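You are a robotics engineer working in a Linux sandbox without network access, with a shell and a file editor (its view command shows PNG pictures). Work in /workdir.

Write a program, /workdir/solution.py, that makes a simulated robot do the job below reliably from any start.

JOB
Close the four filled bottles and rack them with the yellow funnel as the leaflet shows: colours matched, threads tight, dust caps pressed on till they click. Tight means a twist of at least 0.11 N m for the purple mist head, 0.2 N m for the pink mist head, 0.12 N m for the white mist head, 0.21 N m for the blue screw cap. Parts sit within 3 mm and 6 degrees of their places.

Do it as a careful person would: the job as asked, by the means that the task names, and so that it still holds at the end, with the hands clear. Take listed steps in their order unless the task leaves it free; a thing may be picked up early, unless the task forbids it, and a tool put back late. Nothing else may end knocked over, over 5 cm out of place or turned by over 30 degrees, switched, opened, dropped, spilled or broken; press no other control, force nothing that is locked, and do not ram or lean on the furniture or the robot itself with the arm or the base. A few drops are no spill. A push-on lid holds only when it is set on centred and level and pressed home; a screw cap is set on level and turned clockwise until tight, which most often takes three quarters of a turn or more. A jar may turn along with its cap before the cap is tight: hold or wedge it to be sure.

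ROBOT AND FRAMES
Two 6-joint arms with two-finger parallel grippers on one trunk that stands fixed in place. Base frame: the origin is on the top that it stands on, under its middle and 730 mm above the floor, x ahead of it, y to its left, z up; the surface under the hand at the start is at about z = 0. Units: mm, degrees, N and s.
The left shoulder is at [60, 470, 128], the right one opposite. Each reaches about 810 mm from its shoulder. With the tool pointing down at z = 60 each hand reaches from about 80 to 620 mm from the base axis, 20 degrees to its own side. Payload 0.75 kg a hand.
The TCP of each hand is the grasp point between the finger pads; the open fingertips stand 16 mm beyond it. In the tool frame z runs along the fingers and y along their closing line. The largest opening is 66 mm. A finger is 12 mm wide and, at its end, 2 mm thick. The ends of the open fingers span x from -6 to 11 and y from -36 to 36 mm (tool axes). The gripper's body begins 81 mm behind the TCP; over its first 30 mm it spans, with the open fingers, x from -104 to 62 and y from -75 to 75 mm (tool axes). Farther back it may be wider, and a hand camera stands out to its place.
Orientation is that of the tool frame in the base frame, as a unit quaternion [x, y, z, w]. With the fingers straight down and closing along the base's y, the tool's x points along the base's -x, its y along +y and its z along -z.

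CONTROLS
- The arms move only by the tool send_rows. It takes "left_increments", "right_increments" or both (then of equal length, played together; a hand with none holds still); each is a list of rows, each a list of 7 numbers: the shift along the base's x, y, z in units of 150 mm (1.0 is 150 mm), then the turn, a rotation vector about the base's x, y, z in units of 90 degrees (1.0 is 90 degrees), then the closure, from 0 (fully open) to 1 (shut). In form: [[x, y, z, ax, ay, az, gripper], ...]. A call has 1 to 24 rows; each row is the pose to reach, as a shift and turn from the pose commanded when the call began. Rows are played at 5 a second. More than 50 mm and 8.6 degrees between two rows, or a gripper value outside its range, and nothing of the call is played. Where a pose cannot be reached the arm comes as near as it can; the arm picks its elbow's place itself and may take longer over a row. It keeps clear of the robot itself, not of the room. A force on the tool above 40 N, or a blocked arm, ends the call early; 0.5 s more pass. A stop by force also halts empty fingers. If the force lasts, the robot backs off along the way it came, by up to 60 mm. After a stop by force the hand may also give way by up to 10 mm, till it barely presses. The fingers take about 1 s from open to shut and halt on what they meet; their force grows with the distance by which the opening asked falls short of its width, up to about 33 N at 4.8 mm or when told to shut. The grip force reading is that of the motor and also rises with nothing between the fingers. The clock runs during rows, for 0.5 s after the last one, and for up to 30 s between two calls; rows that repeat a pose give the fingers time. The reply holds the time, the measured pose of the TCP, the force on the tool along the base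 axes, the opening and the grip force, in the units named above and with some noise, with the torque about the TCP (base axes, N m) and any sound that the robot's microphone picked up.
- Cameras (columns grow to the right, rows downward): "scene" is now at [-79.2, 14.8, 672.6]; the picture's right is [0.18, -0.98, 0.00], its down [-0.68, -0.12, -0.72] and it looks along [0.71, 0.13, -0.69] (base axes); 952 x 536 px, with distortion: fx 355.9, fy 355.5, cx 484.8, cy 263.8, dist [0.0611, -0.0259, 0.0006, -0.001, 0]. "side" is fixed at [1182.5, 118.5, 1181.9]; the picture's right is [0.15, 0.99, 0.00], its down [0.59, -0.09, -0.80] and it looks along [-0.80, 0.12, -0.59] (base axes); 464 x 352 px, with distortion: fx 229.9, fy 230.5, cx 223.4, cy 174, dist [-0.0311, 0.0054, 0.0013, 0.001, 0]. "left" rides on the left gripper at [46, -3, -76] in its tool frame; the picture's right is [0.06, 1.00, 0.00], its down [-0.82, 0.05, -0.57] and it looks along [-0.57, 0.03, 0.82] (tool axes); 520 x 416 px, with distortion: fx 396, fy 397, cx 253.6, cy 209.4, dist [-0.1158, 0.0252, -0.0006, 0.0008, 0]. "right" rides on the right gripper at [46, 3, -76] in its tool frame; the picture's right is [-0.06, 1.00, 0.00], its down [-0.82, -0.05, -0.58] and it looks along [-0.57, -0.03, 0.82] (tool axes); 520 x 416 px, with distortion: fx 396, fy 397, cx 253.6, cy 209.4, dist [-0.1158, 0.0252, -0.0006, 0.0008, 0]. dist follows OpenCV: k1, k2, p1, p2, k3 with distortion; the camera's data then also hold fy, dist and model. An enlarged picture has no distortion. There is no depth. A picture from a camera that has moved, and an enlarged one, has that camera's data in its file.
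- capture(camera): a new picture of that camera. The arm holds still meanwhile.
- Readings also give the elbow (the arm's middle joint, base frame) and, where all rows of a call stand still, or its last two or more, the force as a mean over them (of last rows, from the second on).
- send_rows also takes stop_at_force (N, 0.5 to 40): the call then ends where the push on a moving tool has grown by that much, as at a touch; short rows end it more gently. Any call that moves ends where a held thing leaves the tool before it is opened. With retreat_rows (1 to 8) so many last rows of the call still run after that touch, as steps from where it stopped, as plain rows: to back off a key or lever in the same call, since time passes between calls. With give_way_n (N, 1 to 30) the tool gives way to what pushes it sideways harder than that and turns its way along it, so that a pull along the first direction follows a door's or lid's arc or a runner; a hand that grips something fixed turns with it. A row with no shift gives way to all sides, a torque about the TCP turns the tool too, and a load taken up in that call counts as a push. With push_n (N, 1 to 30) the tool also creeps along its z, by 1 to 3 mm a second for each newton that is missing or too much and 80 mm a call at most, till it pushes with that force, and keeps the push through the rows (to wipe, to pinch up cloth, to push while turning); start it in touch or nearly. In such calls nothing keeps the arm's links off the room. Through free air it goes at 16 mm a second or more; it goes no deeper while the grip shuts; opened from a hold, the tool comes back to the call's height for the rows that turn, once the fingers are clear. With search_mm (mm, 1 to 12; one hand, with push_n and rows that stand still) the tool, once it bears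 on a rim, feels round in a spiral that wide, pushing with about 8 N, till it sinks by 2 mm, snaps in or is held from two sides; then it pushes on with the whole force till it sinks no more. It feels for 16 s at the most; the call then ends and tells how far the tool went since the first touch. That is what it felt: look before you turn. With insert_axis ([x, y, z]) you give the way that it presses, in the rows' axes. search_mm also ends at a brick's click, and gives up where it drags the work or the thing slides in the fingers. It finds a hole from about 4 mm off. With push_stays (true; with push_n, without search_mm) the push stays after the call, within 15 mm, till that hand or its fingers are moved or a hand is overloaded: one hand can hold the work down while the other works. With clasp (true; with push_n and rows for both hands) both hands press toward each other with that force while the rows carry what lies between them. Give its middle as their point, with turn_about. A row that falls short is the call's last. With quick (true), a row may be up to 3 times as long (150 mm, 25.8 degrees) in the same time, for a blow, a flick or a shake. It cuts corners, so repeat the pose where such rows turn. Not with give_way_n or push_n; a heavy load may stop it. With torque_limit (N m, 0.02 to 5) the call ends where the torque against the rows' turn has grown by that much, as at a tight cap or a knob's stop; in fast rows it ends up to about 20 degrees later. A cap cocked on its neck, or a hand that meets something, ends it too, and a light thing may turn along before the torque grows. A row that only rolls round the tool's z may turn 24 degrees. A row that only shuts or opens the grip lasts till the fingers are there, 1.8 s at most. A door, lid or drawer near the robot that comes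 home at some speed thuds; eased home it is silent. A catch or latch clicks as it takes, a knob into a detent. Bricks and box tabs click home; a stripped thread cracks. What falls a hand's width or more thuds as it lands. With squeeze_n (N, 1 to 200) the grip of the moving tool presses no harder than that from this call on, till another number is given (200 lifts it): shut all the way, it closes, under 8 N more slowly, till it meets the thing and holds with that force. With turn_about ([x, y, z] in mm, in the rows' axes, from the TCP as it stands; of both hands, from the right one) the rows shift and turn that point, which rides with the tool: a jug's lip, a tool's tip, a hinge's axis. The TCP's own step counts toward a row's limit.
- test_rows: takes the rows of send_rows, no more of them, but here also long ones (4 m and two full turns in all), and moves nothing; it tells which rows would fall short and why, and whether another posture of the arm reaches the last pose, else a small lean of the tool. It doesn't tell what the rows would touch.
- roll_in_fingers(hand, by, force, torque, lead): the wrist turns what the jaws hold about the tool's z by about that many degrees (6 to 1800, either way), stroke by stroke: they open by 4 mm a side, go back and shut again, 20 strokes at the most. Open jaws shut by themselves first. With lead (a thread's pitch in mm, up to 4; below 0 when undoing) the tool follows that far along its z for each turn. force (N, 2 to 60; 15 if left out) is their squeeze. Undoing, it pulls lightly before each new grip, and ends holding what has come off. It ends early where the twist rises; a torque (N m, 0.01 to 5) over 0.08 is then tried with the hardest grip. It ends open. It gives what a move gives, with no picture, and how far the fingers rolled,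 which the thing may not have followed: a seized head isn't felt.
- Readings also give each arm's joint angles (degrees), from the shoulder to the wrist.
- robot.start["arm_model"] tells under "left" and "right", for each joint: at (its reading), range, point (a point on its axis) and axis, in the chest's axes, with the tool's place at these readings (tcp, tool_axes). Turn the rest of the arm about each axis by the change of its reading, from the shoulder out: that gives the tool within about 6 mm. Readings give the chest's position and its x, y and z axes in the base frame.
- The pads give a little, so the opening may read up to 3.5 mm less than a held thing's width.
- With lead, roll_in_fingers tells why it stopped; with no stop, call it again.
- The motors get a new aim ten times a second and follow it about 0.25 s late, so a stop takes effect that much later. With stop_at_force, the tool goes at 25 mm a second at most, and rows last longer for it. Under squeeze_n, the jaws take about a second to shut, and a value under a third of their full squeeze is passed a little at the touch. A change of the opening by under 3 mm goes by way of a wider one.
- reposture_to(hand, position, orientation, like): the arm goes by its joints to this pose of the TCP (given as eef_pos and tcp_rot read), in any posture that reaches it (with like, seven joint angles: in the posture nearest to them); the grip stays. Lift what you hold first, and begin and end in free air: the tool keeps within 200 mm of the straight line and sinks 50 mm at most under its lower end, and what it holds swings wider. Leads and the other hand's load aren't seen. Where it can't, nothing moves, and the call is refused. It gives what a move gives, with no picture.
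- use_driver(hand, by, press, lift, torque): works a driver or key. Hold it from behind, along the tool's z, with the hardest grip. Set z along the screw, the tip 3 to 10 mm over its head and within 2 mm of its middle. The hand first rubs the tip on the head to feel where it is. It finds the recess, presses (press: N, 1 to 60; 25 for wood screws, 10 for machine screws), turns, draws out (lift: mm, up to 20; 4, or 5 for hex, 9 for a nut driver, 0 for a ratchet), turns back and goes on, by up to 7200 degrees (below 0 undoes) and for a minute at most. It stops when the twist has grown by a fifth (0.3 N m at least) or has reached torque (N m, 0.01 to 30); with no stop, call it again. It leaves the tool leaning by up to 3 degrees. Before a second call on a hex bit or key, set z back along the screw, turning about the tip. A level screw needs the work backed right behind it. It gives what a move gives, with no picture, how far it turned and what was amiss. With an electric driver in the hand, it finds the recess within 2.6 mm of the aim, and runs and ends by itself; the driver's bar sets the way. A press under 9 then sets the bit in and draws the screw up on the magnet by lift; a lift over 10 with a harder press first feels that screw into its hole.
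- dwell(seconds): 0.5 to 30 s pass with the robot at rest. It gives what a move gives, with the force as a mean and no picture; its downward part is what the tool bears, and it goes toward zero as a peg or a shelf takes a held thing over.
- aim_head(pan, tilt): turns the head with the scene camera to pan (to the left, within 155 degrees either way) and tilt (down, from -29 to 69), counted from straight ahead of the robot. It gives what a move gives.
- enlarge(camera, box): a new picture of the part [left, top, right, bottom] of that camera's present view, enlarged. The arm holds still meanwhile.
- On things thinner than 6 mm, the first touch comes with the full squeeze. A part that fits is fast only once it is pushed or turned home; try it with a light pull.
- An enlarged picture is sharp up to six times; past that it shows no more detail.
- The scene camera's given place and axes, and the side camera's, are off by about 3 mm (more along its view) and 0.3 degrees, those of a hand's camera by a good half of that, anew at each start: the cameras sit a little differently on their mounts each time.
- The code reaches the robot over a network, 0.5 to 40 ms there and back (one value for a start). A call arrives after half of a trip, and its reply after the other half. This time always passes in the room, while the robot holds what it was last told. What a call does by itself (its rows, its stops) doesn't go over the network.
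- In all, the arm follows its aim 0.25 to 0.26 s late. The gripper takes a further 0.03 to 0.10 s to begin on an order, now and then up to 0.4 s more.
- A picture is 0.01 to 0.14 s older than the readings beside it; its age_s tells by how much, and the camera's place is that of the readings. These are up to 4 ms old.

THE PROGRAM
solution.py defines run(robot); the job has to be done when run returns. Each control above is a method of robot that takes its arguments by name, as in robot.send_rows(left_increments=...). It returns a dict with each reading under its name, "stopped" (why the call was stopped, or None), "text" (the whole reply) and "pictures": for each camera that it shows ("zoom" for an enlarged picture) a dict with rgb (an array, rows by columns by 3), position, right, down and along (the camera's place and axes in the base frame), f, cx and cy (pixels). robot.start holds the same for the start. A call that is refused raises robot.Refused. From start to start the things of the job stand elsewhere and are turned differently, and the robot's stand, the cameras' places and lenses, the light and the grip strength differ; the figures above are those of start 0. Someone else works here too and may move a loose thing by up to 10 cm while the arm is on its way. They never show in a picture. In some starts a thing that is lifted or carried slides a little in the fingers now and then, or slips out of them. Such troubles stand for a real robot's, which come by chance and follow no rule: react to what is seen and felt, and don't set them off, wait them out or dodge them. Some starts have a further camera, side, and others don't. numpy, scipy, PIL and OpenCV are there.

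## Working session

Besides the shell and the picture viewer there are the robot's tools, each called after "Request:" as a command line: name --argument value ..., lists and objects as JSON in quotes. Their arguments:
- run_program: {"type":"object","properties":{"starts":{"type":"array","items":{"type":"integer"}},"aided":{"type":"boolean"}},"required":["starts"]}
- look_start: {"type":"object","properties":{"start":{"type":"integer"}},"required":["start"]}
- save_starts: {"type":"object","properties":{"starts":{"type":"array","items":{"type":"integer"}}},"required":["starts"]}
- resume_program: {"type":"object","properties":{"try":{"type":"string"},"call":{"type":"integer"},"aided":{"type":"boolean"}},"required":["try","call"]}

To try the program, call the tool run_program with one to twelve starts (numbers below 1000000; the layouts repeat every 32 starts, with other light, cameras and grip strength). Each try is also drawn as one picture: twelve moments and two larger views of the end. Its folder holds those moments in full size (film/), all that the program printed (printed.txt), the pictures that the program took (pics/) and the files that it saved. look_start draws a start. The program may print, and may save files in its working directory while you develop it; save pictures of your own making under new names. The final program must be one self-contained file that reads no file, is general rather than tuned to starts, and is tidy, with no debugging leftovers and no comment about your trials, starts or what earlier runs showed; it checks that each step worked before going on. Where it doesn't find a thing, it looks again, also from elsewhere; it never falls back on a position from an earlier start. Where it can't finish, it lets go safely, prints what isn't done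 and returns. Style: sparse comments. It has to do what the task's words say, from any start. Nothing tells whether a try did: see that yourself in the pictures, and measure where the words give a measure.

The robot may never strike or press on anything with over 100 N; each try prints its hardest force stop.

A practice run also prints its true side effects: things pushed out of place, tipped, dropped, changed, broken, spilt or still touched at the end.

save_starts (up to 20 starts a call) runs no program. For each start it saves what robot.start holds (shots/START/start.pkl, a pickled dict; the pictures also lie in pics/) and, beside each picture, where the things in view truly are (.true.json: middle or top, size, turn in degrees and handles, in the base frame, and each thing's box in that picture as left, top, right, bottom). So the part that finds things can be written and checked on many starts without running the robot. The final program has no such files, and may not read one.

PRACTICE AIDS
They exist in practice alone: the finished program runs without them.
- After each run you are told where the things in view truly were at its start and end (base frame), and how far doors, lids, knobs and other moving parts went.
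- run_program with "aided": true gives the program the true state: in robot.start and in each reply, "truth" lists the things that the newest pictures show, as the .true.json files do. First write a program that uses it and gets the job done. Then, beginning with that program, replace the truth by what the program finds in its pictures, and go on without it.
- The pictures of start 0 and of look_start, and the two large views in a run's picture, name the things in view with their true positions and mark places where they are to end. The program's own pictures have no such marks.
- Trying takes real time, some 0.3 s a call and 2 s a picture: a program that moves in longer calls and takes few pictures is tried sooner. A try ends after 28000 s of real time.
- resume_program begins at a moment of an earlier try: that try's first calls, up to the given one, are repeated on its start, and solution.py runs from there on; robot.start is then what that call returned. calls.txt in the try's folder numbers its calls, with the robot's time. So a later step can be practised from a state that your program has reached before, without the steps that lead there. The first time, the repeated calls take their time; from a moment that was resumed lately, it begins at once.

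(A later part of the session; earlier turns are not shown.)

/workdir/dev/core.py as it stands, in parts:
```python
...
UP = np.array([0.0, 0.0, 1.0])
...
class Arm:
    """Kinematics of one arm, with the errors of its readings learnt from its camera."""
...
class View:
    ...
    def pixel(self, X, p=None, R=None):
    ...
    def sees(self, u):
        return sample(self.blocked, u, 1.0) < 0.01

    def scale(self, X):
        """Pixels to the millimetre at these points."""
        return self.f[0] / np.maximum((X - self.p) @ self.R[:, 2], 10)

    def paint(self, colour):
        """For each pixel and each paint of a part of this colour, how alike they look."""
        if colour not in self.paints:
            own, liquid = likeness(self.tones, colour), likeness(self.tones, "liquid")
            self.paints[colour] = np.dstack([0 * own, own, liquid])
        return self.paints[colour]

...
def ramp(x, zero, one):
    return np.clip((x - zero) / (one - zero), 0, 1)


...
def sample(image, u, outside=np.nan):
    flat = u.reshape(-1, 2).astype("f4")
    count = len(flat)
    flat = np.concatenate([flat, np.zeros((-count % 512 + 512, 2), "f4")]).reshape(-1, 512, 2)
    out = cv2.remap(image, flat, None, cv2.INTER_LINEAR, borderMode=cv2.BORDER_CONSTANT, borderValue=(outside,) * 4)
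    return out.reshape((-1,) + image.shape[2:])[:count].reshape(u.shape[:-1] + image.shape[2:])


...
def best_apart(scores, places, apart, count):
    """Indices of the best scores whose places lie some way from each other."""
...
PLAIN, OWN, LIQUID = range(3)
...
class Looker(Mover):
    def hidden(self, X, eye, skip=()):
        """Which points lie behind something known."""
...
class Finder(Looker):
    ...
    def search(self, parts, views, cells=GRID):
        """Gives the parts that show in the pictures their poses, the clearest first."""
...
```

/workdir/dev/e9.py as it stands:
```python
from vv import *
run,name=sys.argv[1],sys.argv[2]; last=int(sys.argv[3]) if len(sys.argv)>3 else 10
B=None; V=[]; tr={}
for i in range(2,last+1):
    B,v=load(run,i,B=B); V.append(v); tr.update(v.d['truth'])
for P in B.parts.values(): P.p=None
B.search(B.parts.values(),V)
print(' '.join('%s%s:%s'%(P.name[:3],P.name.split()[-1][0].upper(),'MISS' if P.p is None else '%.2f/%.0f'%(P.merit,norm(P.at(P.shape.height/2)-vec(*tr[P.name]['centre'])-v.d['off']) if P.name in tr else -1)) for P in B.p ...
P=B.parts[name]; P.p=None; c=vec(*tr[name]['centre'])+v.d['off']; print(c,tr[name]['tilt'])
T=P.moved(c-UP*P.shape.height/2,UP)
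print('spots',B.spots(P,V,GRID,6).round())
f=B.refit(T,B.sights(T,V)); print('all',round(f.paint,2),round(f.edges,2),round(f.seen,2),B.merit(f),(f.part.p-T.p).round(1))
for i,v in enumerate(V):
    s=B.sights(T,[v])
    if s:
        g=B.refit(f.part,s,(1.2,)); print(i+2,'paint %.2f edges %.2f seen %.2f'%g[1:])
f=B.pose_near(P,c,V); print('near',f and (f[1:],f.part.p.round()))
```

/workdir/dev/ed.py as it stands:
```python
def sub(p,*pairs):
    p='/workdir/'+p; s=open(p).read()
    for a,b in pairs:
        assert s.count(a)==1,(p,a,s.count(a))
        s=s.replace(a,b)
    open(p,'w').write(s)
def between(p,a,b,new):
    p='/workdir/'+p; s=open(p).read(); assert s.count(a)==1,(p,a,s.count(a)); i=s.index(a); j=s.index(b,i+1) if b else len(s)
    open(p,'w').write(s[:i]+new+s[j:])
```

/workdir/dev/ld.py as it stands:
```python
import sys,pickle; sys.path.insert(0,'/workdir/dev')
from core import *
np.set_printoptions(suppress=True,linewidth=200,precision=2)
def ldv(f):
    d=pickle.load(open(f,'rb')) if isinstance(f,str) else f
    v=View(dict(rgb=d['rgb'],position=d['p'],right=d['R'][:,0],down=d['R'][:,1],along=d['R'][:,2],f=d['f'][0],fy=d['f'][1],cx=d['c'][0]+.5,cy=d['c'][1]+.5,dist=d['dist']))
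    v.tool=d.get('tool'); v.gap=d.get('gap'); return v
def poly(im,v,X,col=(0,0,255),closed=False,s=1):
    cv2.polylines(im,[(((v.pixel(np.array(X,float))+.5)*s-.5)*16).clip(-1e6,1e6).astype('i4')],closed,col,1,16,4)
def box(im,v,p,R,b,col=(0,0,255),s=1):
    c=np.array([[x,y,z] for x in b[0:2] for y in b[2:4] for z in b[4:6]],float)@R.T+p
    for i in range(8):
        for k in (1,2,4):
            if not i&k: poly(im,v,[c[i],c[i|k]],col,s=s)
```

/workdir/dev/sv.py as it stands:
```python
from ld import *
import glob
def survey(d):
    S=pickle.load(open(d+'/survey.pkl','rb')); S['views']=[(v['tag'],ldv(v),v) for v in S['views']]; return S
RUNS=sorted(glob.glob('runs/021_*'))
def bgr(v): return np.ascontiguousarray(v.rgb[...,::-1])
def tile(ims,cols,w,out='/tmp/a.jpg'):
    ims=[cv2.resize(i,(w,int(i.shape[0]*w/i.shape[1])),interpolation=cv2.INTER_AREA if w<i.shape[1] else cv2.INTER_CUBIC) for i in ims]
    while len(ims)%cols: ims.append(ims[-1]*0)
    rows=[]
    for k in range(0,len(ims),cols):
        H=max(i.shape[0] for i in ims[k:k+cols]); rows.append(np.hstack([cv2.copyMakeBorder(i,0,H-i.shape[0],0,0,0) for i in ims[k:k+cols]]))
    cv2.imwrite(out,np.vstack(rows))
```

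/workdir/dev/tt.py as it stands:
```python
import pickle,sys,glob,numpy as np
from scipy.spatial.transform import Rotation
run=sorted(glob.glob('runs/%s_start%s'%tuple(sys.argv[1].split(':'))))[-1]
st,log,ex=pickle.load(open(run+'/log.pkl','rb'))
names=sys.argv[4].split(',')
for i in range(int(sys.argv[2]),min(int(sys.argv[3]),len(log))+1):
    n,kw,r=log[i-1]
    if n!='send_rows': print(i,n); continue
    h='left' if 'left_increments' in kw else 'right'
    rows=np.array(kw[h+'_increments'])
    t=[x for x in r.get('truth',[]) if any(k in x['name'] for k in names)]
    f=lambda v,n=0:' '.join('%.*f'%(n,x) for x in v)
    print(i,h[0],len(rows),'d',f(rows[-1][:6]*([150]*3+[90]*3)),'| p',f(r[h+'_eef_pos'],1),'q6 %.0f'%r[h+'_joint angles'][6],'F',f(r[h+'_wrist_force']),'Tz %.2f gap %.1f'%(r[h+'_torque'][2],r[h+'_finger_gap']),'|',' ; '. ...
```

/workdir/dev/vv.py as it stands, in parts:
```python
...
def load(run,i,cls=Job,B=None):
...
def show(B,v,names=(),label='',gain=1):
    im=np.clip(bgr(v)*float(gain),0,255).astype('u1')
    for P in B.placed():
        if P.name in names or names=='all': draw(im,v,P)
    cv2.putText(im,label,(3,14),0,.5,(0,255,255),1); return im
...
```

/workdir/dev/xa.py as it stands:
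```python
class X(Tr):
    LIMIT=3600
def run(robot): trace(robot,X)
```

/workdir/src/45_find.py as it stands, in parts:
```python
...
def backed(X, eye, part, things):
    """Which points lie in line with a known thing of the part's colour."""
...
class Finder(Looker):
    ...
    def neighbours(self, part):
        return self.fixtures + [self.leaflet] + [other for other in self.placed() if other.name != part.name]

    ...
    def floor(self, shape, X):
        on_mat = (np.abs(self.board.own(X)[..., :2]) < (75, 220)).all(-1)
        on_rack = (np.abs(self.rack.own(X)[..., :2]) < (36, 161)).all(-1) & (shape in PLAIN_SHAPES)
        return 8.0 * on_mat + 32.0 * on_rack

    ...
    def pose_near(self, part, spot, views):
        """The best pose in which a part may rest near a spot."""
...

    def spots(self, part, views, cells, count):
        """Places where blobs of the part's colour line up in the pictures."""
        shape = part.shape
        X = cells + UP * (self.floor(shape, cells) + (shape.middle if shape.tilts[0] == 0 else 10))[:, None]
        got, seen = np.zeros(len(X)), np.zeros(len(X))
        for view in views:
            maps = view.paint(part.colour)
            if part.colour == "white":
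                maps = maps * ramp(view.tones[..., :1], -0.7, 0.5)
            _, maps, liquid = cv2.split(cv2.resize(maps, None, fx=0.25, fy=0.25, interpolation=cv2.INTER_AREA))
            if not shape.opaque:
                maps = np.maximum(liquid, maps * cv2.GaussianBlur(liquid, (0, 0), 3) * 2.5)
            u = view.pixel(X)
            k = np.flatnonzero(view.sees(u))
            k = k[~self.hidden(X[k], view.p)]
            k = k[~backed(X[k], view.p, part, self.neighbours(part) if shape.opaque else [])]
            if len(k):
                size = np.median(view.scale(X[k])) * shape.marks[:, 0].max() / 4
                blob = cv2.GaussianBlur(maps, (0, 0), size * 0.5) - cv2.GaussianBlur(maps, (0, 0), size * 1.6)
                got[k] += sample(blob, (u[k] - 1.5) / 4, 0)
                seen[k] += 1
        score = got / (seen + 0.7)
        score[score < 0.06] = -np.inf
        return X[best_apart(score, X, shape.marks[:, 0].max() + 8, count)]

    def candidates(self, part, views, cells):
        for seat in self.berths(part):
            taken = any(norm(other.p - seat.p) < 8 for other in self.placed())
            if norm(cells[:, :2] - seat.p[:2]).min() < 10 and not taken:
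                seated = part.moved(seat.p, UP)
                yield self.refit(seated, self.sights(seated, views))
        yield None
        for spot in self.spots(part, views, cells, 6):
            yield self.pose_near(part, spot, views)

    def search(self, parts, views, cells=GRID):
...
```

```bash
cd /workdir && cat > /tmp/p2.py <<'EOF'
import sys; sys.path.insert(0,'dev')
from ed import *
between('src/45_find.py','    def spots(self, part, views, cells, count):','    def candidates(','''    def spots(self, part, views, cells, count, paint=OWN):
        """Places where blobs of the part's colour, or of its liquid, line up in the pictures."""
        shape = part.shape
        height = shape.middle if shape.opaque or paint == LIQUID else np.mean(shape.marks[shape.marks[:, 7] == OWN, 1])
        X = cells + UP * (self.floor(shape, cells) + (height if shape.tilts[0] == 0 else 10))[:, None]
        got, seen = np.zeros(len(X)), np.zeros(len(X))
        for view in views:
            maps = view.paint(part.colour)
            if part.colour == "white":
                maps = maps * ramp(view.tones[..., :1], -0.7, 0.5)
            _, maps, liquid = cv2.split(cv2.resize(maps, None, fx=0.25, fy=0.25, interpolation=cv2.INTER_AREA))
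            if paint == LIQUID:
                maps = np.maximum(liquid, maps * cv2.GaussianBlur(liquid, (0, 0), 3) * 2.5)
            u = view.pixel(X)
            k = np.flatnonzero(view.sees(u))
            k = k[~self.hidden(X[k], view.p)]
            k = k[~backed(X[k], view.p, part, self.neighbours(part) if paint == OWN else [])]
            if len(k):
                size = np.median(view.scale(X[k])) * shape.marks[:, 0].max() / 4
                blob = cv2.GaussianBlur(maps, (0, 0), size * 0.5) - cv2.GaussianBlur(maps, (0, 0), size * 1.6)
                got[k] += sample(blob, (u[k] - 1.5) / 4, 0)
                seen[k] += 1
        score = got / (seen + 0.7)
        score[score < 0.05] = -np.inf
        return X[best_apart(score, X, shape.marks[:, 0].max() + 8, count)]

''')
sub('src/45_find.py',('''        for spot in self.spots(part, views, cells, 6):
            yield self.pose_near(part, spot, views)
''','''        for paint in [OWN] if part.shape.opaque else [LIQUID, OWN]:
            for spot in self.spots(part, views, cells, 6, paint):
                yield self.pose_near(part, spot, views)
'''))
EOF
python3 /tmp/p2.py; ./build.sh dev/rec.py dev/tr.py dev/xa.py;  ./py dev/e9.py 025:111 "pink-banded bottle"; ./py dev/e9.py 024:95 "purple-banded bottle"; cat runs/024_start76/calls.txt | head -5; ./py dev/vv.py 1 025:111:7
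```

```text
refB:0.33/1 purB:0.45/1 pinB:MISS whiB:0.66/1 yelF:0.48/1 bluC:0.64/0 purH:0.77/1 pinH:0.70/1 whiH:0.29/1 purC:0.62/0 pinC:0.74/0 whiC:0.78/1 greS:0.39/-1 purS:0.72/-1 pinS:0.71/-1 whiS:0.68/-1 greS:0.38/-1 bluS:0.69/-1
[ 430.51 -299.53   54.  ] 1
spots [[ 164. -148.   54.]
 [ 568.  140.   54.]
 [ 556.  244.   54.]
 [ 556.  208.   54.]
 [ 556.  164.   54.]
 [ 540.  188.   54.]]
all 0.13 0.69 1.57 0.09013643539369913 [ 0.2 -0.1  0.1]
2 paint 0.14 edges 0.68 seen 0.31
3 paint 0.14 edges 0.71 seen 0.31
4 paint 0.09 edges 0.81 seen 0.14
6 paint 0.08 edges 0.69 seen 0.65
7 paint 0.08 edges 0.96 seen 0.18
near None
refB:0.47/1 purB:0.46/1 pinB:0.71/1 whiB:0.63/1 yelF:0.56/1 bluC:0.79/1 purH:0.77/1 pinH:0.72/0 whiH:0.30/1 purC:0.81/1 pinC:0.73/1 whiC:0.71/1 greS:0.40/-1 purS:0.64/-1 pinS:0.72/-1 whiS:0.64/-1 greS:0.46/-1 bluS:0.67/-1
[ 488.74 -343.61   46.  ] 0
spots [[ 168.  -92.   54.]
 [ 476. -336.   54.]
 [ 328. -196.   62.]
 [ 320. -520.   54.]
 [ 456. -232.   54.]
 [ 332. -220.   62.]]
all 0.6 0.76 2.78 0.4590448475198461 [-0.9 -0.5  0.3]
2 paint 0.56 edges 0.72 seen 0.69
3 paint 0.56 edges 0.72 seen 0.70
4 paint 0.74 edges 0.88 seen 0.75
6 paint 0.08 edges 0.70 seen 0.66
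near ((0.6006421743310922, np.float64(0.7690140989317685), 2.78448643783792), array([ 488., -344.,    0.]))
1 3.9 s send_rows
```

```bash
cd /workdir && ls runs/024_start76 runs/024_start76/film | head -30; cat > /tmp/q.py <<'EOF'
import pickle,numpy as np,glob
np.set_printoptions(suppress=True,precision=1,linewidth=200)
st,log,ex=pickle.load(open('runs/024_start76/log.pkl','rb'))
print({k:st[k] for k in st if k.startswith('left')}); print(np.array(log[0][1]['left_increments'])[:,:6]*([150]*3+[90]*3)); print(log[0][2]['text'])
for s in range(32):
    d=pickle.load(open('shots/%d/start.pkl'%s,'rb')); print(s,d['left_eef_pos'],np.delete(d['left_joint angles'],2),d['right_eef_pos'],np.delete(d['right_joint angles'],2))
EOF
python3 /tmp/q.py | cut -c1-200
```

```text
runs/024_start76:
calls.txt
film
film.png
log.pkl
out.txt
pics
printed.txt
solution.py
v

runs/024_start76/film:
00_0s.png
01_0s.png
02_0s.png
03_0s.png
04_0s.png
05_0s.png
06_4s.png
07_4s.png
08_4s.png
09_4s.png
10_4s.png
11_4s.png
{'left_eef_pos': [291.1, 4.2, 225.6], 'left_tcp_rot': [0.001, 1.0, 0.018, -0.01], 'left_wrist_force': [-0.1, 1.7, -0.7], 'left_torque': [0.14, 0.07, 0.0], 'left_finger_gap': 66.0, 'left_gripper_force'
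[[  0.7  15.9  10.2  -0.7  -0.4   0.1]
 [  0.   54.9  14.9  -0.5  -0.6   0.1]
 [ -1.1  93.8  20.1  -0.5  -0.7   0.1]
 [ -2.2 132.6  25.7  -0.4  -0.7   0.1]
 [ -3.3 171.4  31.5  -0.4  -0.8   0.2]
 [ -5.  210.1  37.5  -0.1  -0.7   0.2]
 [ -6.5 248.7  43.8  -0.   -0.7   0.2]
 [ -7.7 287.3  50.5   0.   -0.7   0.2]
 [ -8.9 325.9  57.4   0.   -0.8   0.2]
 [-10.1 364.4  64.6   0.   -0.8   0.2]
 [-11.3 402.9  72.1   0.   -0.9   0.2]
 [-11.1 439.2  83.9  -0.4  -1.7   0.2]
 [ -7.2 475.7  86.   -0.3  -0.4   0.2]
 [ -7.7 494.9  89.9  -0.4  -0.5   0.2]]
t: 3.9
left_eef_pos: [322.9, 29.3, 244.8]
left_tcp_rot: [0.001, 1.0, 0.002, -0.001]
left_wrist_force: [-1.0, 1.5, -2.0]
left_torque: [0.02, 0.05, -0.02]
left_finger_gap: 66.0
left_gripper_force: 0.2
left_joint angles: [59.2, 52.0, 0.0, 1.3, 0.1, 126.9, 59.1]
left_elbow: [197.0, 234.2, 265.8]
right_eef_pos: [330.5, -297.3, 287.4]
right_tcp_rot: [-0.001, 1.0, -0.002, -0.005]
right_wrist_force: [1.1, 0.3, 1.7]
right_torque: [-0.17, 0.13, -0.02]
right_finger_gap: 66.0
right_gripper_force: 0.1
right_joint angles: [32.5, -6.0, 0.0, 85.5, 0.1, 101.0, 32.3]
right_elbow: [86.0, -454.7, 432.8]
left joints allow a turn about the tool's z of: [0.0, 0.0]
chest position: [-0.0, -0.0, 127.9]
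chest axes: [[1.0, 0.0, 0.0], [0.0, 1.0, 0.0], [0.0, 0.0, 1.0]]
head pan, tilt: [14.1, 52.9]
stops so far: 1
stopped in row 14 (left hand): the arm was blocked; the commanded pose is now the measured one
0 [349.9, 57.8, 239.3] [ 54.9  36.4  33.1   0.  111.4  54.7] [342.5, -240.1, 265.7] [39.2  1.9 80.6  0.  98.3 39. ]
1 [345.9, 77.6, 239.5] [ 53.9  29.2  45.6   0.1 106.   53.8] [297.3, -193.0, 292.2] [ 49.4   2.9  74.1   0.  103.6  49.3]
2 [396.6, 469.8, 237.3] [ 0.1 -4.1 93.1 -0.1 91.5  0.2] [418.7, -368.6, 242.0] [15.8  3.  83.7  0.  93.9 15.6]
3 [289.6, 26.0, 265.6] [ 62.7  41.3  18.5   0.  120.8  62.5] [292.5, -299.1, 324.9] [ 36.3 -10.3  82.7   0.  108.2  36.3]
4 [288.8, 32.6, 260.9] [ 62.4  35.7  30.    0.  115.2  62.3] [309.5, -282.4, 274.9] [37.  -8.  90.1  0.  98.6 37. ]
5 [397.2, 470.5, 293.5] [ -0.1  -2.7  80.6   0.  102.6  -0.2] [322.3, -267.2, 299.2] [ 37.7  -3.5  80.4   0.  103.7  37.6]
6 [396.8, 469.5, 261.6] [ 0.2 -3.7 88.  -0.1 96.3  0.2] [340.6, -467.4, 265.6] [  0.7 -14.1  98.   -0.2  96.7   0.6]
7 [288.6, 29.7, 239.9] [ 62.5  33.1  38.8   0.1 108.9  62.4] [312.7, -279.0, 338.7] [ 37.1  -4.1  73.2   0.  111.3  37.2]
8 [286.2, 51.7, 274.4] [ 61.6  29.9  37.5   0.  113.4  61.6] [280.9, -216.0, 309.5] [ 49.   -1.9  76.5   0.  106.   48.9]
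9 [290.2, 7.2, 239.0] [ 63.6  46.4  14.3   0.  120.2  63.5] [311.9, -321.7, 282.5] [ 30.5 -11.6  92.3  -0.1  99.8  30.4]
10 [395.7, 470.8, 204.7] [-0.1 -3.9 99.1  0.  85.4 -0.1] [255.1, -332.1, 340.6] [ 35.3 -18.6  87.3   0.  111.7  35.2]
11 [288.9, 28.3, 245.3] [ 62.6  34.3  35.7   0.  110.8  62.4] [279.3, -218.5, 318.5] [ 49.   -1.9  74.8   0.  107.8  48.9]
12 [290.2, 6.9, 240.0] [ 63.5  46.4  14.1   0.1 120.2  63.4] [381.8, -286.9, 241.5] [29.6  2.6 84.3  0.  93.8 29.6]
13 [288.5, 27.9, 239.6] [ 62.6  33.7  37.9   0.  109.3  62.4] [343.3, -337.2, 308.8] [ 25.2  -6.6  82.    0.  105.2  25.1]
14 [300.3, 469.6, 314.7] [  0.2 -20.   93.7  -0.1 106.6   0.1] [307.6, -344.0, 318.2] [ 27.  -12.8  86.5   0.  106.8  27. ]
15 [397.3, 470.3, 306.3] [ -0.1  -2.   77.3   0.1 105.4  -0.3] [293.4, -298.0, 311.1] [ 36.4 -10.9  86.1   0.  105.3  36.3]
16 [397.3, 469.9, 306.5] [  0.1  -2.   77.3  -0.1 105.3  -0.2] [375.1, -402.5, 310.9] [ 12.1  -4.7  79.5  -0.1 105.7  12. ]
17 [287.3, 41.4, 267.9] [ 62.1  32.9  33.6   0.  114.3  61.9] [352.9, -332.2, 242.6] [25.3 -6.4 94.6 -0.1 92.4 25.1]
18 [396.3, 468.8, 238.2] [ 0.2 -4.1 92.9 -0.1 91.7  0.2] [394.8, -439.6, 242.2] [ 5.2 -4.  92.  -0.1 92.6  5.1]
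19 [290.3, 14.9, 241.7] [ 63.2  39.4  27.2   0.  113.9  63.1] [338.0, -434.8, 284.5] [  7.2 -13.8  94.1   0.  100.2   7.2]
20 [396.2, 469.2, 237.9] [ 0.2 -4.1 92.9 -0.1 91.8  0.1] [331.7, -254.5, 242.5] [38.3 -2.  89.7  0.1 92.9 38.3]
21 [395.7, 469.1, 204.7] [ 0.2 -3.9 99.1 -0.2 85.4  0.2] [292.0, -300.7, 345.2] [ 36.2  -9.3  77.6  -0.1 112.2  36.2]
22 [289.3, 21.2, 239.4] [ 62.9  36.4  33.1   0.  111.4  62.8] [397.1, -377.1, 272.5] [15.5 -0.9 82.6 -0.1 98.8 15.4]
23 [290.2, 9.4, 238.9] [ 63.4  43.5  19.9   0.1 117.5  63.3] [304.7, -326.3, 308.7] [ 30.4 -12.2  87.8   0.  104.8  30.4]
24 [396.7, 469.1, 268.4] [ 0.2 -3.5 86.5 -0.1 97.7  0.1] [347.0, -374.6, 272.6] [18.5 -9.9 92.5 -0.1 97.9 18.4]
25 [396.1, 470.8, 264.5] [ 0.  -3.7 87.5 -0.2 96.9 -0.2] [416.3, -393.9, 268.8] [12.2  1.9 79.9 -0.3 98.7 12.2]
26 [300.2, 470.0, 320.0] [  0.1 -19.6  92.3  -0.1 107.8  -0.2] [287.0, -405.7, 324.2] [ 15.9 -20.2  92.1  -0.1 108.6  15.7]
27 [351.9, 43.3, 238.7] [ 55.6  46.2  14.7   0.  120.   55.6] [411.4, -369.6, 242.2] [16.   1.6 85.4 -0.1 93.5 15.9]
28 [289.8, 19.3, 239.9] [ 63.   37.2  31.6   0.  112.   62.8] [356.6, -467.8, 331.7] [  0.5  -8.4  79.3  -0.1 109.7   0.4]
29 [396.4, 469.3, 266.7] [ 0.2 -3.7 87.  -0.1 97.2  0.2] [261.0, -408.3, 270.6] [ 17.2 -27.2 108.   -0.1  99.7  17.1]
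30 [397.1, 469.7, 270.5] [ 0.1 -3.4 85.9 -0.1 98.2 -0.2] [346.6, -438.8, 277.4] [  6.2 -12.5  94.2   0.   98.8   6.5]
31 [290.2, 11.1, 239.6] [ 63.3  42.1  22.5   0.  116.2  63.2] [371.4, -323.0, 242.4] [25.4 -2.5 90.2 -0.2 92.8 25.3]
```

```bash
cd /workdir && cat > /tmp/q.py <<'EOF'
from vv import *
np.set_printoptions(suppress=True,precision=1,linewidth=200)
st,log,ex=pickle.load(open('runs/024_start76/log.pkl','rb'))
print(st['left_joint angles'],st['left_elbow'],st['arm_model']['left']['range'])
a=Arm('left',st); print(np.degrees(a.q),np.degrees(a.crank),a.upper,a.fore)
for r in glob.glob('runs/02[1-5]_*/log.pkl'):
    st=pickle.load(open(r,'rb'))[0]; print(r[5:17],st['left_joint angles'][3],end=' | ')
EOF
./py /tmp/q.py
```

```text
[63.6, 50.1, 0.0, 9.7, 0.2, 122.5, 63.5] [180.8, 227.6, 274.6] [[-175.0, 175.0], [-104.0, 70.0], [0.0, 0.0], [2.0, 178.0], [-175.0, 175.0], [-105.0, 126.0], [-175.0, 175.0]]
[-63.6  49.4  11.2  -0.1 121.7 -63.5] 11.212307473002273 305.88228127827216 300.0389474718241
022_start4/l 30.0 | 023_start14/ 93.7 | 023_start0/l 33.1 | 025_start96/ 50.3 | 021_start43/ 42.1 | 021_start37/ 18.0 | 025_start98/ 93.0 | 021_start44/ 81.9 | 021_start56/ 79.5 | 024_start83/ 80.9 | 024_start64/ 52.1 | 023_start31/ 22.5 | 025_start111 88.2 | 024_start95/ 92.6 | 023_start1/l 45.6 | 021_start46/ 85.6 | 022_start1/l 45.6 | 023_start8/l 37.5 | 024_start82/ 99.1 | 024_start75/ 26.6 | 023_start11/ 35.7 | 021_start34/ 39.0 | 024_start68/ 91.3 | 021_start36/ 23.8 | 024_start69/ 78.3 | 025_start112 78.4 | 021_start59/ 38.8 | 023_start19/ 27.2 | 023_start6/l 88.0 | 023_start12/ 14.1 | 024_start66/ 78.8 | 022_start14/ 93.7 | 024_start78/ 87.0 | 021_start50/ 90.8 | 021_start63/ 14.6 | 023_start10/ 99.1 | 025_start109 92.9 | 024_start76/ 9.7 | 022_start0/l 33.1 | 023_start4/l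 30.0 | 
```

View /workdir/runs/024_start76/film/11_4s.png

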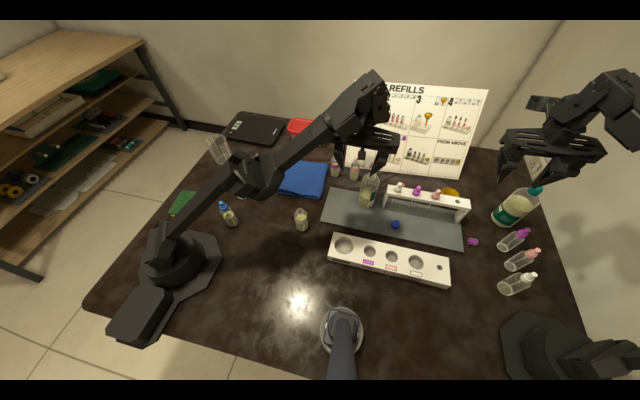

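```bash
cd /workdir && grep -n "RECOVER\|GAVE\|EXC" runs/024_*/out.txt | cut -c14-150; grep -h -B5 "did not close" runs/024_start64/out.txt runs/024_start68/out.txt runs/024_start75/out.txt runs/024_start78/out.txt runs/024_start83/out.txt | cut -c1-150 | head -40
```

```text
t64/out.txt:91:290|423 RECOVER Trouble: the pink mist head does not go onto its seat
t64/out.txt:96:303|440 RECOVER Lost: the pink mist head is not where it should be
t64/out.txt:110:341|506 RECOVER Trouble: the fingers did not close on the pink mist head
t64/out.txt:113:348|515 RECOVER Trouble: the fingers did not close on the pink mist head
t64/out.txt:114:350|518 GAVE UP the pink mist head could not be put in place
t64/out.txt:191:544|803 EXC AttributeError("'NoneType' object has no attribute 'p'") trace:2044 work:1925 persist:2038 persist:1910 insta
t66/out.txt:123:387|558 RECOVER Trouble: the right hand cannot move straight there
t66/out.txt:126:392|566 RECOVER Lost: the blue screw cap is not where it should be
t66/out.txt:130:399|584 RECOVER Lost: the blue screw cap is not where it should be
t66/out.txt:159:484|718 RECOVER Lost: the fingers did not close on the purple dust cap
t68/out.txt:130:398|596 RECOVER Lost: the blue screw cap is not where it should be
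t68/out.txt:132:437|745 GAVE UP the blue screw cap was not found
t68/out.txt:133:437|745 EXC Trouble('the blue screw cap was not found') trace:2044 work:1925 persist:2038 persist:1915 find:1991 find:144
t69/out.txt:174:517|751 RECOVER Trouble: the blue screw cap does not go onto its seat
t69/out.txt:204:587|841 RECOVER Trouble: the blue screw cap does not go onto its seat
t69/out.txt:257:727|1032 RECOVER Trouble: the purple dust cap does not go onto its seat
t75/out.txt:142:450|659 RECOVER Lost: the blue screw cap is not where it should be
t75/out.txt:146:458|676 RECOVER Lost: the blue screw cap is not where it should be
t75/out.txt:149:464|694 RECOVER Trouble: the right hand cannot look there
t75/out.txt:150:465|698 RECOVER Trouble: the right hand cannot look there
t75/out.txt:151:465|698 GAVE UP the blue screw cap could not be put in place
t75/out.txt:152:465|698 RECOVER Trouble: the right hand cannot look there
t75/out.txt:158:472|713 RECOVER Lost: the blue screw cap is not where it should be
t75/out.txt:169:494|756 RECOVER Lost: the blue screw cap has slipped out of the fingers
t75/out.txt:175:502|776 RECOVER Lost: the blue screw cap is not where it should be
t75/out.txt:179:508|790 GAVE UP the blue screw cap could not be put in place
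t76/out.txt:2:1|4 EXC Trouble('the left hand was stopped: stopped in row 14 (left hand): the arm was blocked; the commanded pose is now t
t78/out.txt:166:466|749 RECOVER Trouble: the white mist head does not go onto its seat
t78/out.txt:172:478|770 RECOVER Lost: the white mist head is not where it should be
t78/out.txt:178:494|800 RECOVER Lost: the fingers did not close on the white mist head
t78/out.txt:184:510|822 RECOVER Lost: the fingers did not close on the white mist head
t78/out.txt:187:514|827 GAVE UP the white mist head could not be put in place
t78/out.txt:221:598|950 RECOVER Lost: the blue screw cap is not where it should be
t78/out.txt:223:637|1101 EXC Abort('wall limit') round_of_looks:1408 look_at:1394 park:984 travel:974 follow:840 send:810 call:1961
t82/out.txt:172:500|734 RECOVER Trouble: the blue screw cap does not go onto its seat
t83/out.txt:149:443|679 RECOVER Lost: the white mist head is not where it should be
t83/out.txt:151:486|857 GAVE UP the white mist head was not found
t83/out.txt:152:486|857 EXC Trouble('the white mist head was not found') trace:2044 work:1925 persist:2038 persist:1915 find:1991 find:14
t95/out.txt:3:59|184 EXC Trouble('the purple-banded bottle was not found') trace:2044 work:1919 survey:1988 survey:1420 find:1991 find:14
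327|482   grip v79 0.59*0.81 ALT(0.90) gap 19.6 dmid [-1.0 -0.1 2.8] daxis 2.9 e[-1 -0 -0] t3/1
327|482   host moved [0.0 0.0 0.0] e[-120 10 30] t0/90
333|491   lower from [0.0 0.2 11.9] to [0.2 0.4 -1.5] F [1 -4 -2]
334|492  SCREW pink mist head w1084
341|506   shut gap 0.0 F[-1 -1 -2]
341|506 RECOVER Trouble: the fingers did not close on the pink mist head
343|509  SCREW pink mist head w1107
348|515   shut gap 0.0 F[0 0 -1]
348|515 RECOVER Trouble: the fingers did not close on the pink mist head
--
479|772  find white mist head merit 0.26 v123
485|784  found white mist head 0.46 e[-1 -1 2] t87/90 v126
485|784 PICK white mist head [505 25 9] [0.0 -1.0 0.1] right tilt -70 low 74.5 skew 0 cost 40 w2046
488|791   fit v128 0.74*1.00 moved [3.6 0.4 -1.9] e[-0 -0 3] t91/90
494|800   shut gap 0.0 F[11 6 12]
494|800 RECOVER Lost: the fingers did not close on the white mist head
497|805  find white mist head merit 0.46 v128
499|807  found white mist head 0.57 e[-0 -1 1] t90/90 v129
499|807 PICK white mist head [509 26 11] [0.1 -1.0 0.0] right tilt -70 low 74.0 skew 0 cost 45 w2158
502|810   fit v131 0.72*0.99 moved [-0.1 -0.4 -0.5] e[-0 -1 1] t90/90
510|822   shut gap 0.1 F[2 0 1]
510|822 RECOVER Lost: the fingers did not close on the white mist head
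```

```bash
cd /workdir && ./py dev/tt.py 024:78 499 511 "white mist" | cut -c1-170; ./py dev/vv.py 3 024:78:128,131,132 024:66:112,113,114; sed -n 112,160p runs/024_start66/out.txt | cut -c1-140
```

```text
499 capture
500 r 8 d 2 -16 -164 -20 -10 17 | p 516.2 -73.8 67.7 q6 115 F -6 -5 -3 Tz -0.05 gap 33.0 | whi 518 -25 10 t90 y4.0 
501 enlarge
502 capture
503 r 4 d 2 5 -17 0 -0 0 | p 516.9 -68.6 52.1 q6 115 F -6 -5 -3 Tz -0.07 gap 33.0 | whi 518 -25 10 t90 y4.0 
504 r 3 d 1 -0 -1 -0 -0 -0 | p 518.2 -68.7 52.7 q6 115 F -7 -5 -3 Tz 0.02 gap 33.0 | whi 518 -25 10 t90 y4.0 
505 r 3 d -0 0 -2 -0 0 -0 | p 517.9 -68.3 47.7 q6 115 F 8 6 0 Tz 0.02 gap 33.0 | whi 518 -25 10 t90 y4.0 
506 r 6 d 3 9 -19 0 0 0 | p 524.6 -61.5 42.4 q6 114 F 3 0 5 Tz -0.02 gap 32.6 | whi 518 -25 10 t90 y4.0 
507 r 3 d 0 1 -2 0 -0 -0 | p 526.8 -59.9 41.1 q6 114 F 13 7 8 Tz 0.09 gap 32.3 | whi 518 -25 10 t90 y4.0 
508 r 3 d 0 -0 0 0 -0 -0 | p 527.0 -59.8 40.9 q6 114 F 14 7 8 Tz 0.09 gap 32.4 | whi 518 -25 10 t90 y4.0 
509 r 3 d -0 -0 0 -0 0 -0 | p 526.5 -60.1 40.9 q6 115 F 2 0 4 Tz -0.04 gap 32.5 | whi 518 -25 10 t90 y4.0 
510 r 1 d 0 0 0 0 0 0 | p 522.2 -59.0 38.2 q6 114 F 2 0 1 Tz 0.02 gap 0.1 | whi 518 -25 10 t90 y4.0 
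511 r 1 d 0 0 0 0 0 0 | p 525.0 -59.8 40.4 q6 114 F 1 -1 4 Tz 0.06 gap 32.7 | whi 518 -25 10 t90 y4.0 
359|523   fit v76 0.82*0.94 moved [0.0 1.2 0.0] e[-0 -0 -1] t0/0
365|533   shut gap 24.5 F[7 12 3]
367|535   grip v77 0.57*0.99 gap 24.5 dmid [-0.1 0.1 0.2] daxis 0.3 e[0 0 -0] t0/0
371|539   grip v79 0.44*0.97 gap 24.5 dmid [0.0 -0.1 0.0] daxis 0.5 e[0 -0 -0] t1/0
371|539   host moved [-0.3 0.7 0.0] e[-1 1 0] t0/0
377|547   lower from [-0.1 -0.6 7.4] to [0.8 4.0 7.6] F [0 1 2]
379|548   grip v80 0.45*0.95 gap 24.5 dmid [0.0 0.0 0.1] daxis 0.4 e[-0 0 -1] t1/3
379|548   host moved [0.1 0.4 0.0] e[-0 1 0] t0/0
385|556   lower from [0.1 0.0 10.4] to [1.0 1.7 6.6] F [1 3 7]
387|558   grip v81 0.65*1.00 ALT(1.11) gap 24.5 dmid [3.3 0.3 -4.5] daxis 30.4 e[-1 -3 4] t30/5
387|558   host moved [0.1 0.4 0.0] e[-0 2 0] t0/0
387|558 RECOVER Trouble: the right hand cannot move straight there
389|561 PICK blue screw cap [214 -13 167] [-0.2 -0.5 0.9] right tilt 0 low 3.5 skew 0 cost 14 w1152
392|566   fit v83 0.02*0.27 moved [10.4 1.4 0.1] e[15 0 23] t36/35
392|566 RECOVER Lost: the blue screw cap is not where it should be
392|566  find blue screw cap merit 0.80 v83
396|576  found blue screw cap 0.23 e[164 257 -140] t15/35 v85
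399|584   fit v86 0.38*0.35 moved [3.4 6.9 0.1] e[168 264 -140] t11/35
399|584 RECOVER Lost: the blue screw cap is not where it should be
399|584  find blue screw cap merit 0.23 v86
408|601  found blue screw cap 0.21 e[3 0 -7] t0/35 v91
408|601  SCREW blue screw cap w1219
415|617   shut gap 26.1 F[2 8 4]
417|622    roll 163 z 154.0 lean 1.0 Tz 0.15 F[3 7 14] 
425|633   shut gap 24.7 F[-1 -1 1]
427|636    roll 44 z 150.7 lean 1.9 Tz 0.12 F[1 5 9] 
429|640    roll 74 z 149.1 lean 3.3 Tz 0.09 F[4 9 17] 
431|644    roll 104 z 148.9 lean 3.6 Tz 0.09 F[2 1 10] 
433|647    roll 134 z 148.7 lean 3.2 Tz 0.08 F[2 4 14] 
435|650    roll 164 z 148.4 lean 3.5 Tz 0.10 F[3 7 16] 
443|661   shut gap 23.5 F[-2 -4 -0]
446|665    roll -135 z 151.0 lean 5.1 Tz 0.04 F[2 5 15] 
448|668    roll -105 z 150.7 lean 4.8 Tz 0.05 F[3 3 10] 
450|671    roll -75 z 150.3 lean 4.9 Tz 0.03 F[2 2 13] 
452|674    roll -46 z 150.1 lean 4.8 Tz 0.04 F[2 4 17] 
454|676    roll -15 z 149.9 lean 4.9 Tz 0.03 F[2 -0 11] 
456|679    roll 14 z 149.6 lean 4.9 Tz 0.07 F[3 6 20] 
458|682    roll 45 z 149.4 lean 4.8 Tz 0.12 F[-1 -4 8] 
460|686    roll 72 z 149.4 lean 6.5 Tz 0.33 F[4 8 21] 
462|688   !! stopped in row 3 (right hand): the torque grew by the amount asked; the commanded pose is now the measured one | stopped in row
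462|688    roll 78 z 149.5 lean 8.3 Tz -0.09 F[0 3 4] stopped in row 3 (right hand): the torque grew by the amount asked; the commanded pose
469|694   fit v94 0.76*0.92 moved [-0.6 -2.6 0.0] e[1 0 -1] t0/0
472|699   fit v95 0.78*1.00 moved [0.5 0.0 0.0] e[0 -0 0] t0/0
473|699  ends purple dust cap v96 keep [0.0 0.0 1.0] [0.01 0.00 0.10 1.00] e[0 -0 0] t0/0
473|699 PICK purple dust cap [285 -117 8] [0.0 0.0 1.0] right tilt 0 low 7.0 skew 0 cost 21 w1467
476|706   fit v98 0.68*0.95 moved [-0.6 0.2 0.0] e[-1 -0 0] t0/0
484|718   shut gap 0.1 F[1 0 0]
484|718 RECOVER Lost: the fingers did not close on the purple dust cap
486|721  find purple dust cap merit 0.67 v98
```

View /tmp/a.jpg

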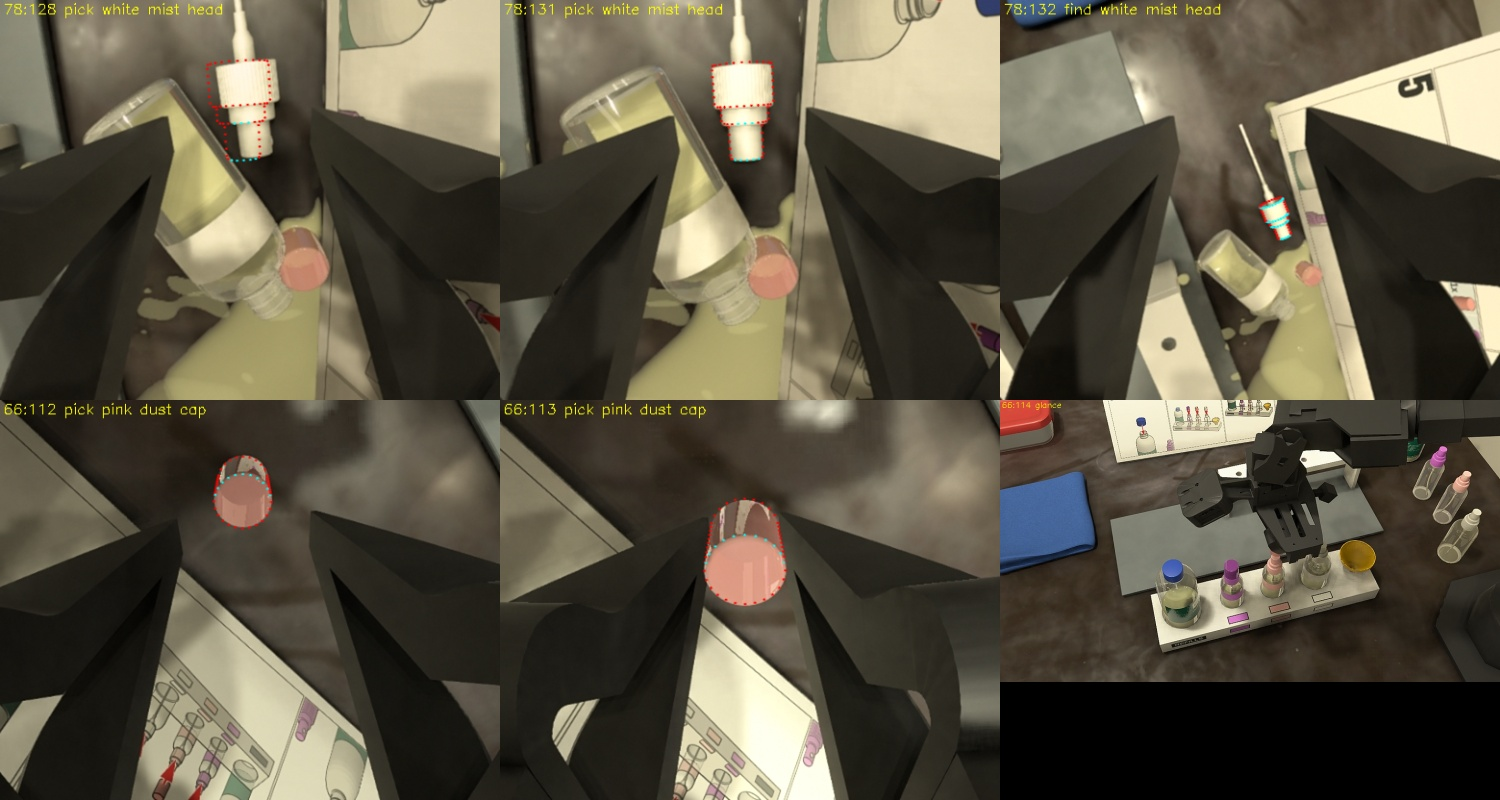

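```bash
cd /workdir && cat > /tmp/q.py <<'EOF'
import glob,re
for f in sorted(glob.glob('runs/02[345]_*/out.txt')):
    name=''
    for l in open(f):
        m=re.search(r'PICK (\S+ \S+)',l)
        if m: name=m.group(1)
        m=re.search(r'grip (v\d+) (\S+)\*(\S+) ALT\((\S+)\) gap \S+ dmid (\[.*?\]) daxis (\S+) (e.*)',l)
        if m and float(m.group(6))>6 or m and max(abs(float(x)) for x in m.group(5)[1:-1].split())>3.5: print(f[5:17],name,m.group(1),'q %.2f vs %s'%((1+float(m.group(2)))*float(m.group(3)),m.group(4)),m.group(5),m.group(6),m.group(7))
EOF
python3 /tmp/q.py; grep -c "  grip v" runs/02[345]_*/out.txt | awk -F: '{s+=$2} END {print s}'
```

```text
023_start1/o yellow funnel v72 q 1.65 vs 1.39 [-2.3 0.0 1.5] 33.1 e[0 14 1] t33/0
023_start10/ yellow funnel v63 q 1.50 vs 1.32 [-3.3 0.0 5.1] 9.7 e[-6 -1 -5] t9/0
023_start10/ yellow funnel v66 q 1.66 vs 1.45 [-1.0 -0.2 -0.7] 30.0 e[-13 -1 -2] t28/0
023_start11/ yellow funnel v47 q 1.66 vs 1.01 [-3.4 -0.2 4.8] 10.4 e[-1 5 -5] t11/1
023_start12/ white-banded bottle v44 q 1.03 vs 0.56 [3.6 0.2 -2.2] 9.7 e[0 1 -1] t10/6
023_start12/ yellow funnel v57 q 1.64 vs 1.38 [-3.3 -0.2 5.8] 3.7 e[5 -0 -6] t3/1
023_start19/ white dust v21 q 1.25 vs 1.07 [-2.1 -0.1 6.0] 17.0 e[3 -4 -4] t74/89
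023_start19/ yellow funnel v84 q 1.43 vs 1.07 [-4.0 0.0 5.8] 13.3 e[-1 7 -6] t13/0
023_start19/ yellow funnel v87 q 1.35 vs 0.70 [-0.7 -0.1 -2.8] 7.9 e[6 1 -6] t11/8
023_start6/o pink dust v25 q 1.68 vs 0.98 [1.2 0.1 -3.7] 3.0 e[-0 -0 3] t87/90
023_start6/o yellow funnel v61 q 1.60 vs 1.31 [-3.1 0.1 4.9] 9.3 e[3 4 -5] t9/0
023_start8/o refill bottle v63 q 0.83 vs 0.63 [-0.8 0.1 31.1] 0.2 e[1 1 -31] t0/1
023_start8/o yellow funnel v70 q 1.61 vs 0.93 [-4.9 -0.2 5.0] 4.6 e[-2 4 -4] t4/3
024_start66/ blue screw v81 q 1.65 vs 1.11 [3.3 0.3 -4.5] 30.4 e[-1 -3 4] t30/5
024_start69/ purple dust v138 q 1.40 vs 0.83 [-5.7 -0.3 0.9] 25.9 e[-5 1 -3] t26/1
024_start75/ blue screw v103 q 0.80 vs 0.31 [4.7 -0.1 -1.5] 11.8 e[-3 -6 -8] t100/87
024_start78/ white mist v117 q 1.13 vs 0.49 [1.4 -0.3 -1.0] 8.7 e[1 -0 -1] t9/9
024_start78/ white mist v121 q 0.83 vs 0.40 [4.9 0.3 -3.0] 24.0 e[2 -3 4] t24/19
024_start82/ white dust v142 q 1.45 vs 1.03 [-8.6 -0.1 5.7] 30.0 e[9 -3 -7] t30/2
579
```

```bash
cd /workdir && sed -n 140,160p runs/024_start69/out.txt | cut -c1-130; sed -n 145,156p runs/024_start82/out.txt | cut -c1-130; cat > /tmp/q.py <<'EOF'
from vv import *
ims=[]
for run,i in [('024:69',int(a)) for a in sys.argv[1:3]]+[('024:82',int(a)) for a in sys.argv[3:]]:
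    B,v=load(run,i); ims.append(show(B,v,['refill bottle','blue screw cap'],'%s %d'%(run,i)))
tile(ims,3,500)
EOF
```

```text
433|649   shut gap 19.1 F[3 4 2]
436|653   !! stopped in row 3 (right hand): the torque grew by the amount asked; the commanded pose is now the measured one | stop
436|653    roll -152 z 107.2 lean 7.3 Tz -0.21 F[2 0 7] stopped in row 3 (right hand): the torque grew by the amount asked; the co
443|659   fit v94 0.23*0.80 moved [-1.0 -1.1 0.0] e[0 -1 -1] t0/0
446|664   fit v95 0.81*0.93 moved [-0.4 -1.0 0.1] e[0 1 1] t27/30
447|664  ends blue screw cap v96 keep [0.3 -0.3 0.9] [0.01 0.00 0.03 1.00] e[0 1 1] t27/30
447|664 PICK blue screw cap [433 -359 7] [0.3 -0.3 0.9] right tilt 10 low 3.5 skew 0 cost 23 w1656
450|668   fit v98 0.81*1.00 moved [0.1 0.2 -0.3] e[0 1 0] t31/30
457|680   shut gap 24.5 F[-3 -0 -0]
459|682   v99 weak landmark fit 39/90 0.04
459|682   grip v99 0.71*0.76 gap 24.5 dmid [-0.7 0.3 0.4] daxis 0.1 e[0 1 0] t30/30
464|688   grip v101 0.71*0.89 gap 24.5 dmid [-0.2 -0.2 0.3] daxis 0.1 e[-0 0 0] t0/3
464|688   host moved [0.0 0.0 0.0] e[-3 -3 -0] t0/0
470|697   lower from [0.0 -0.1 10.6] to [1.0 0.2 6.8] F [2 6 10]
472|698   grip v102 0.70*1.00 gap 24.3 dmid [-0.4 -0.4 -0.3] daxis 0.6 e[-1 -0 -1] t0/1
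472|698   host moved [0.0 0.0 0.0] e[-3 -4 -0] t0/0
478|706   lower from [-0.2 0.5 12.1] to [0.9 2.3 6.9] F [0 1 6]
480|708   grip v103 0.72*0.76 gap 24.3 dmid [0.4 0.0 -0.3] daxis 0.7 e[-1 -0 -1] t1/3
480|708   host moved [0.0 0.0 0.0] e[-3 -3 -0] t0/0
483|712   lower from [-0.2 0.0 11.4] to [0.6 2.6 6.9] F [3 10 9]
485|714   grip v104 0.73*0.92 gap 24.3 dmid [0.1 0.1 -0.2] daxis 0.7 e[-1 1 -0] t1/3
433|649 PICK blue screw cap [284 -75 5] [-0.4 0.0 0.9] right tilt -40 low 3.5 skew 0 cost 32 w1532
436|655   fit v100 0.76*0.94 moved [-0.4 -0.1 0.1] e[-0 -1 0] t24/25
441|663   shut gap 24.6 F[-2 -3 0]
443|666   grip v101 0.59*0.74 gap 24.6 dmid [-1.0 0.0 -0.4] daxis 0.3 e[-1 -0 -1] t24/27
447|670   grip v103 0.58*0.74 gap 24.6 dmid [-0.1 -0.1 0.0] daxis 0.2 e[-1 0 -0] t0/4
447|670   host moved [0.0 0.0 0.0] e[0 -1 -0] t0/0
452|677   lower from [0.3 -0.2 11.3] to [0.1 1.6 6.8] F [0 -0 4]
454|678   grip v104 0.58*0.94 gap 24.6 dmid [-0.2 0.1 -0.3] daxis 0.2 e[-1 1 -0] t1/3
454|678   host moved [0.0 0.0 0.0] e[0 -1 -0] t0/0
460|686   lower from [0.3 0.4 10.6] to [-0.9 2.3 7.1] F [2 2 6]
462|688   grip v105 0.57*0.92 gap 24.6 dmid [0.1 0.0 -0.1] daxis 0.1 e[-0 1 -0] t0/2
462|688   host moved [0.0 0.0 0.0] e[0 -1 -0] t0/0
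```

```bash
cd /workdir && ./py /tmp/q.py 101 102 103; grep -h "host moved" runs/024_*/out.txt runs/025_*/out.txt | awk '{print ($4=="[0.0" && $5=="0.0") ? "fail":"ok"}' | sort | uniq -c;  grep -h "fit v.*refill\|PICK refill" -A12 runs/024_start69/out.txt | cut -c1-120 | head -14
```

```text
     46 fail
    191 ok
160|254 PICK refill bottle [333 -172 8] [0.0 0.0 1.0] right tilt 0 low 66.0 skew 0 cost 12 w567
164|262   fit v50 0.37*0.65 moved [0.9 0.0 0.0] e[1 0 0] t0/0
170|271   shut gap 52.9 F[4 4 1]
172|274   grip v51 0.06*0.52 gap 52.9 dmid [-1.0 -0.5 0.1] daxis 0.7 e[3 -0 1] t1/0
176|278   grip v53 0.08*0.41 gap 52.9 dmid [0.0 0.0 0.0] daxis 0.0 e[2 1 1] t0/1
180|285   lower from [-0.1 0.1 27.6] to [-0.3 -1.4 1.9] F [-2 -7 -5]
185|289   fit v55 0.05*0.65 moved [-2.5 -3.0 0.0] e[-3 -3 -0] t0/0
185|289 PICK yellow funnel [478 -187 -1] [0.0 0.0 1.0] right tilt 0 low 48.0 skew 0 cost 15 w625
190|296   fit v57 0.77*0.77 moved [0.5 0.4 0.0] e[0 -0 -1] t0/0
196|305   shut gap 49.2 F[3 2 0]
198|307   grip v58 0.69*0.72 gap 48.8 dmid [-0.2 0.2 0.3] daxis 0.2 e[-0 -0 -1] t0/0
203|313   grip v60 0.69*0.67 gap 48.8 dmid [0.2 0.1 -0.4] daxis 0.4 e[0 -0 -0] t1/0
209|322   lower from [0.5 -0.5 25.2] to [0.7 0.5 -0.1] F [-1 -0 2]
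```

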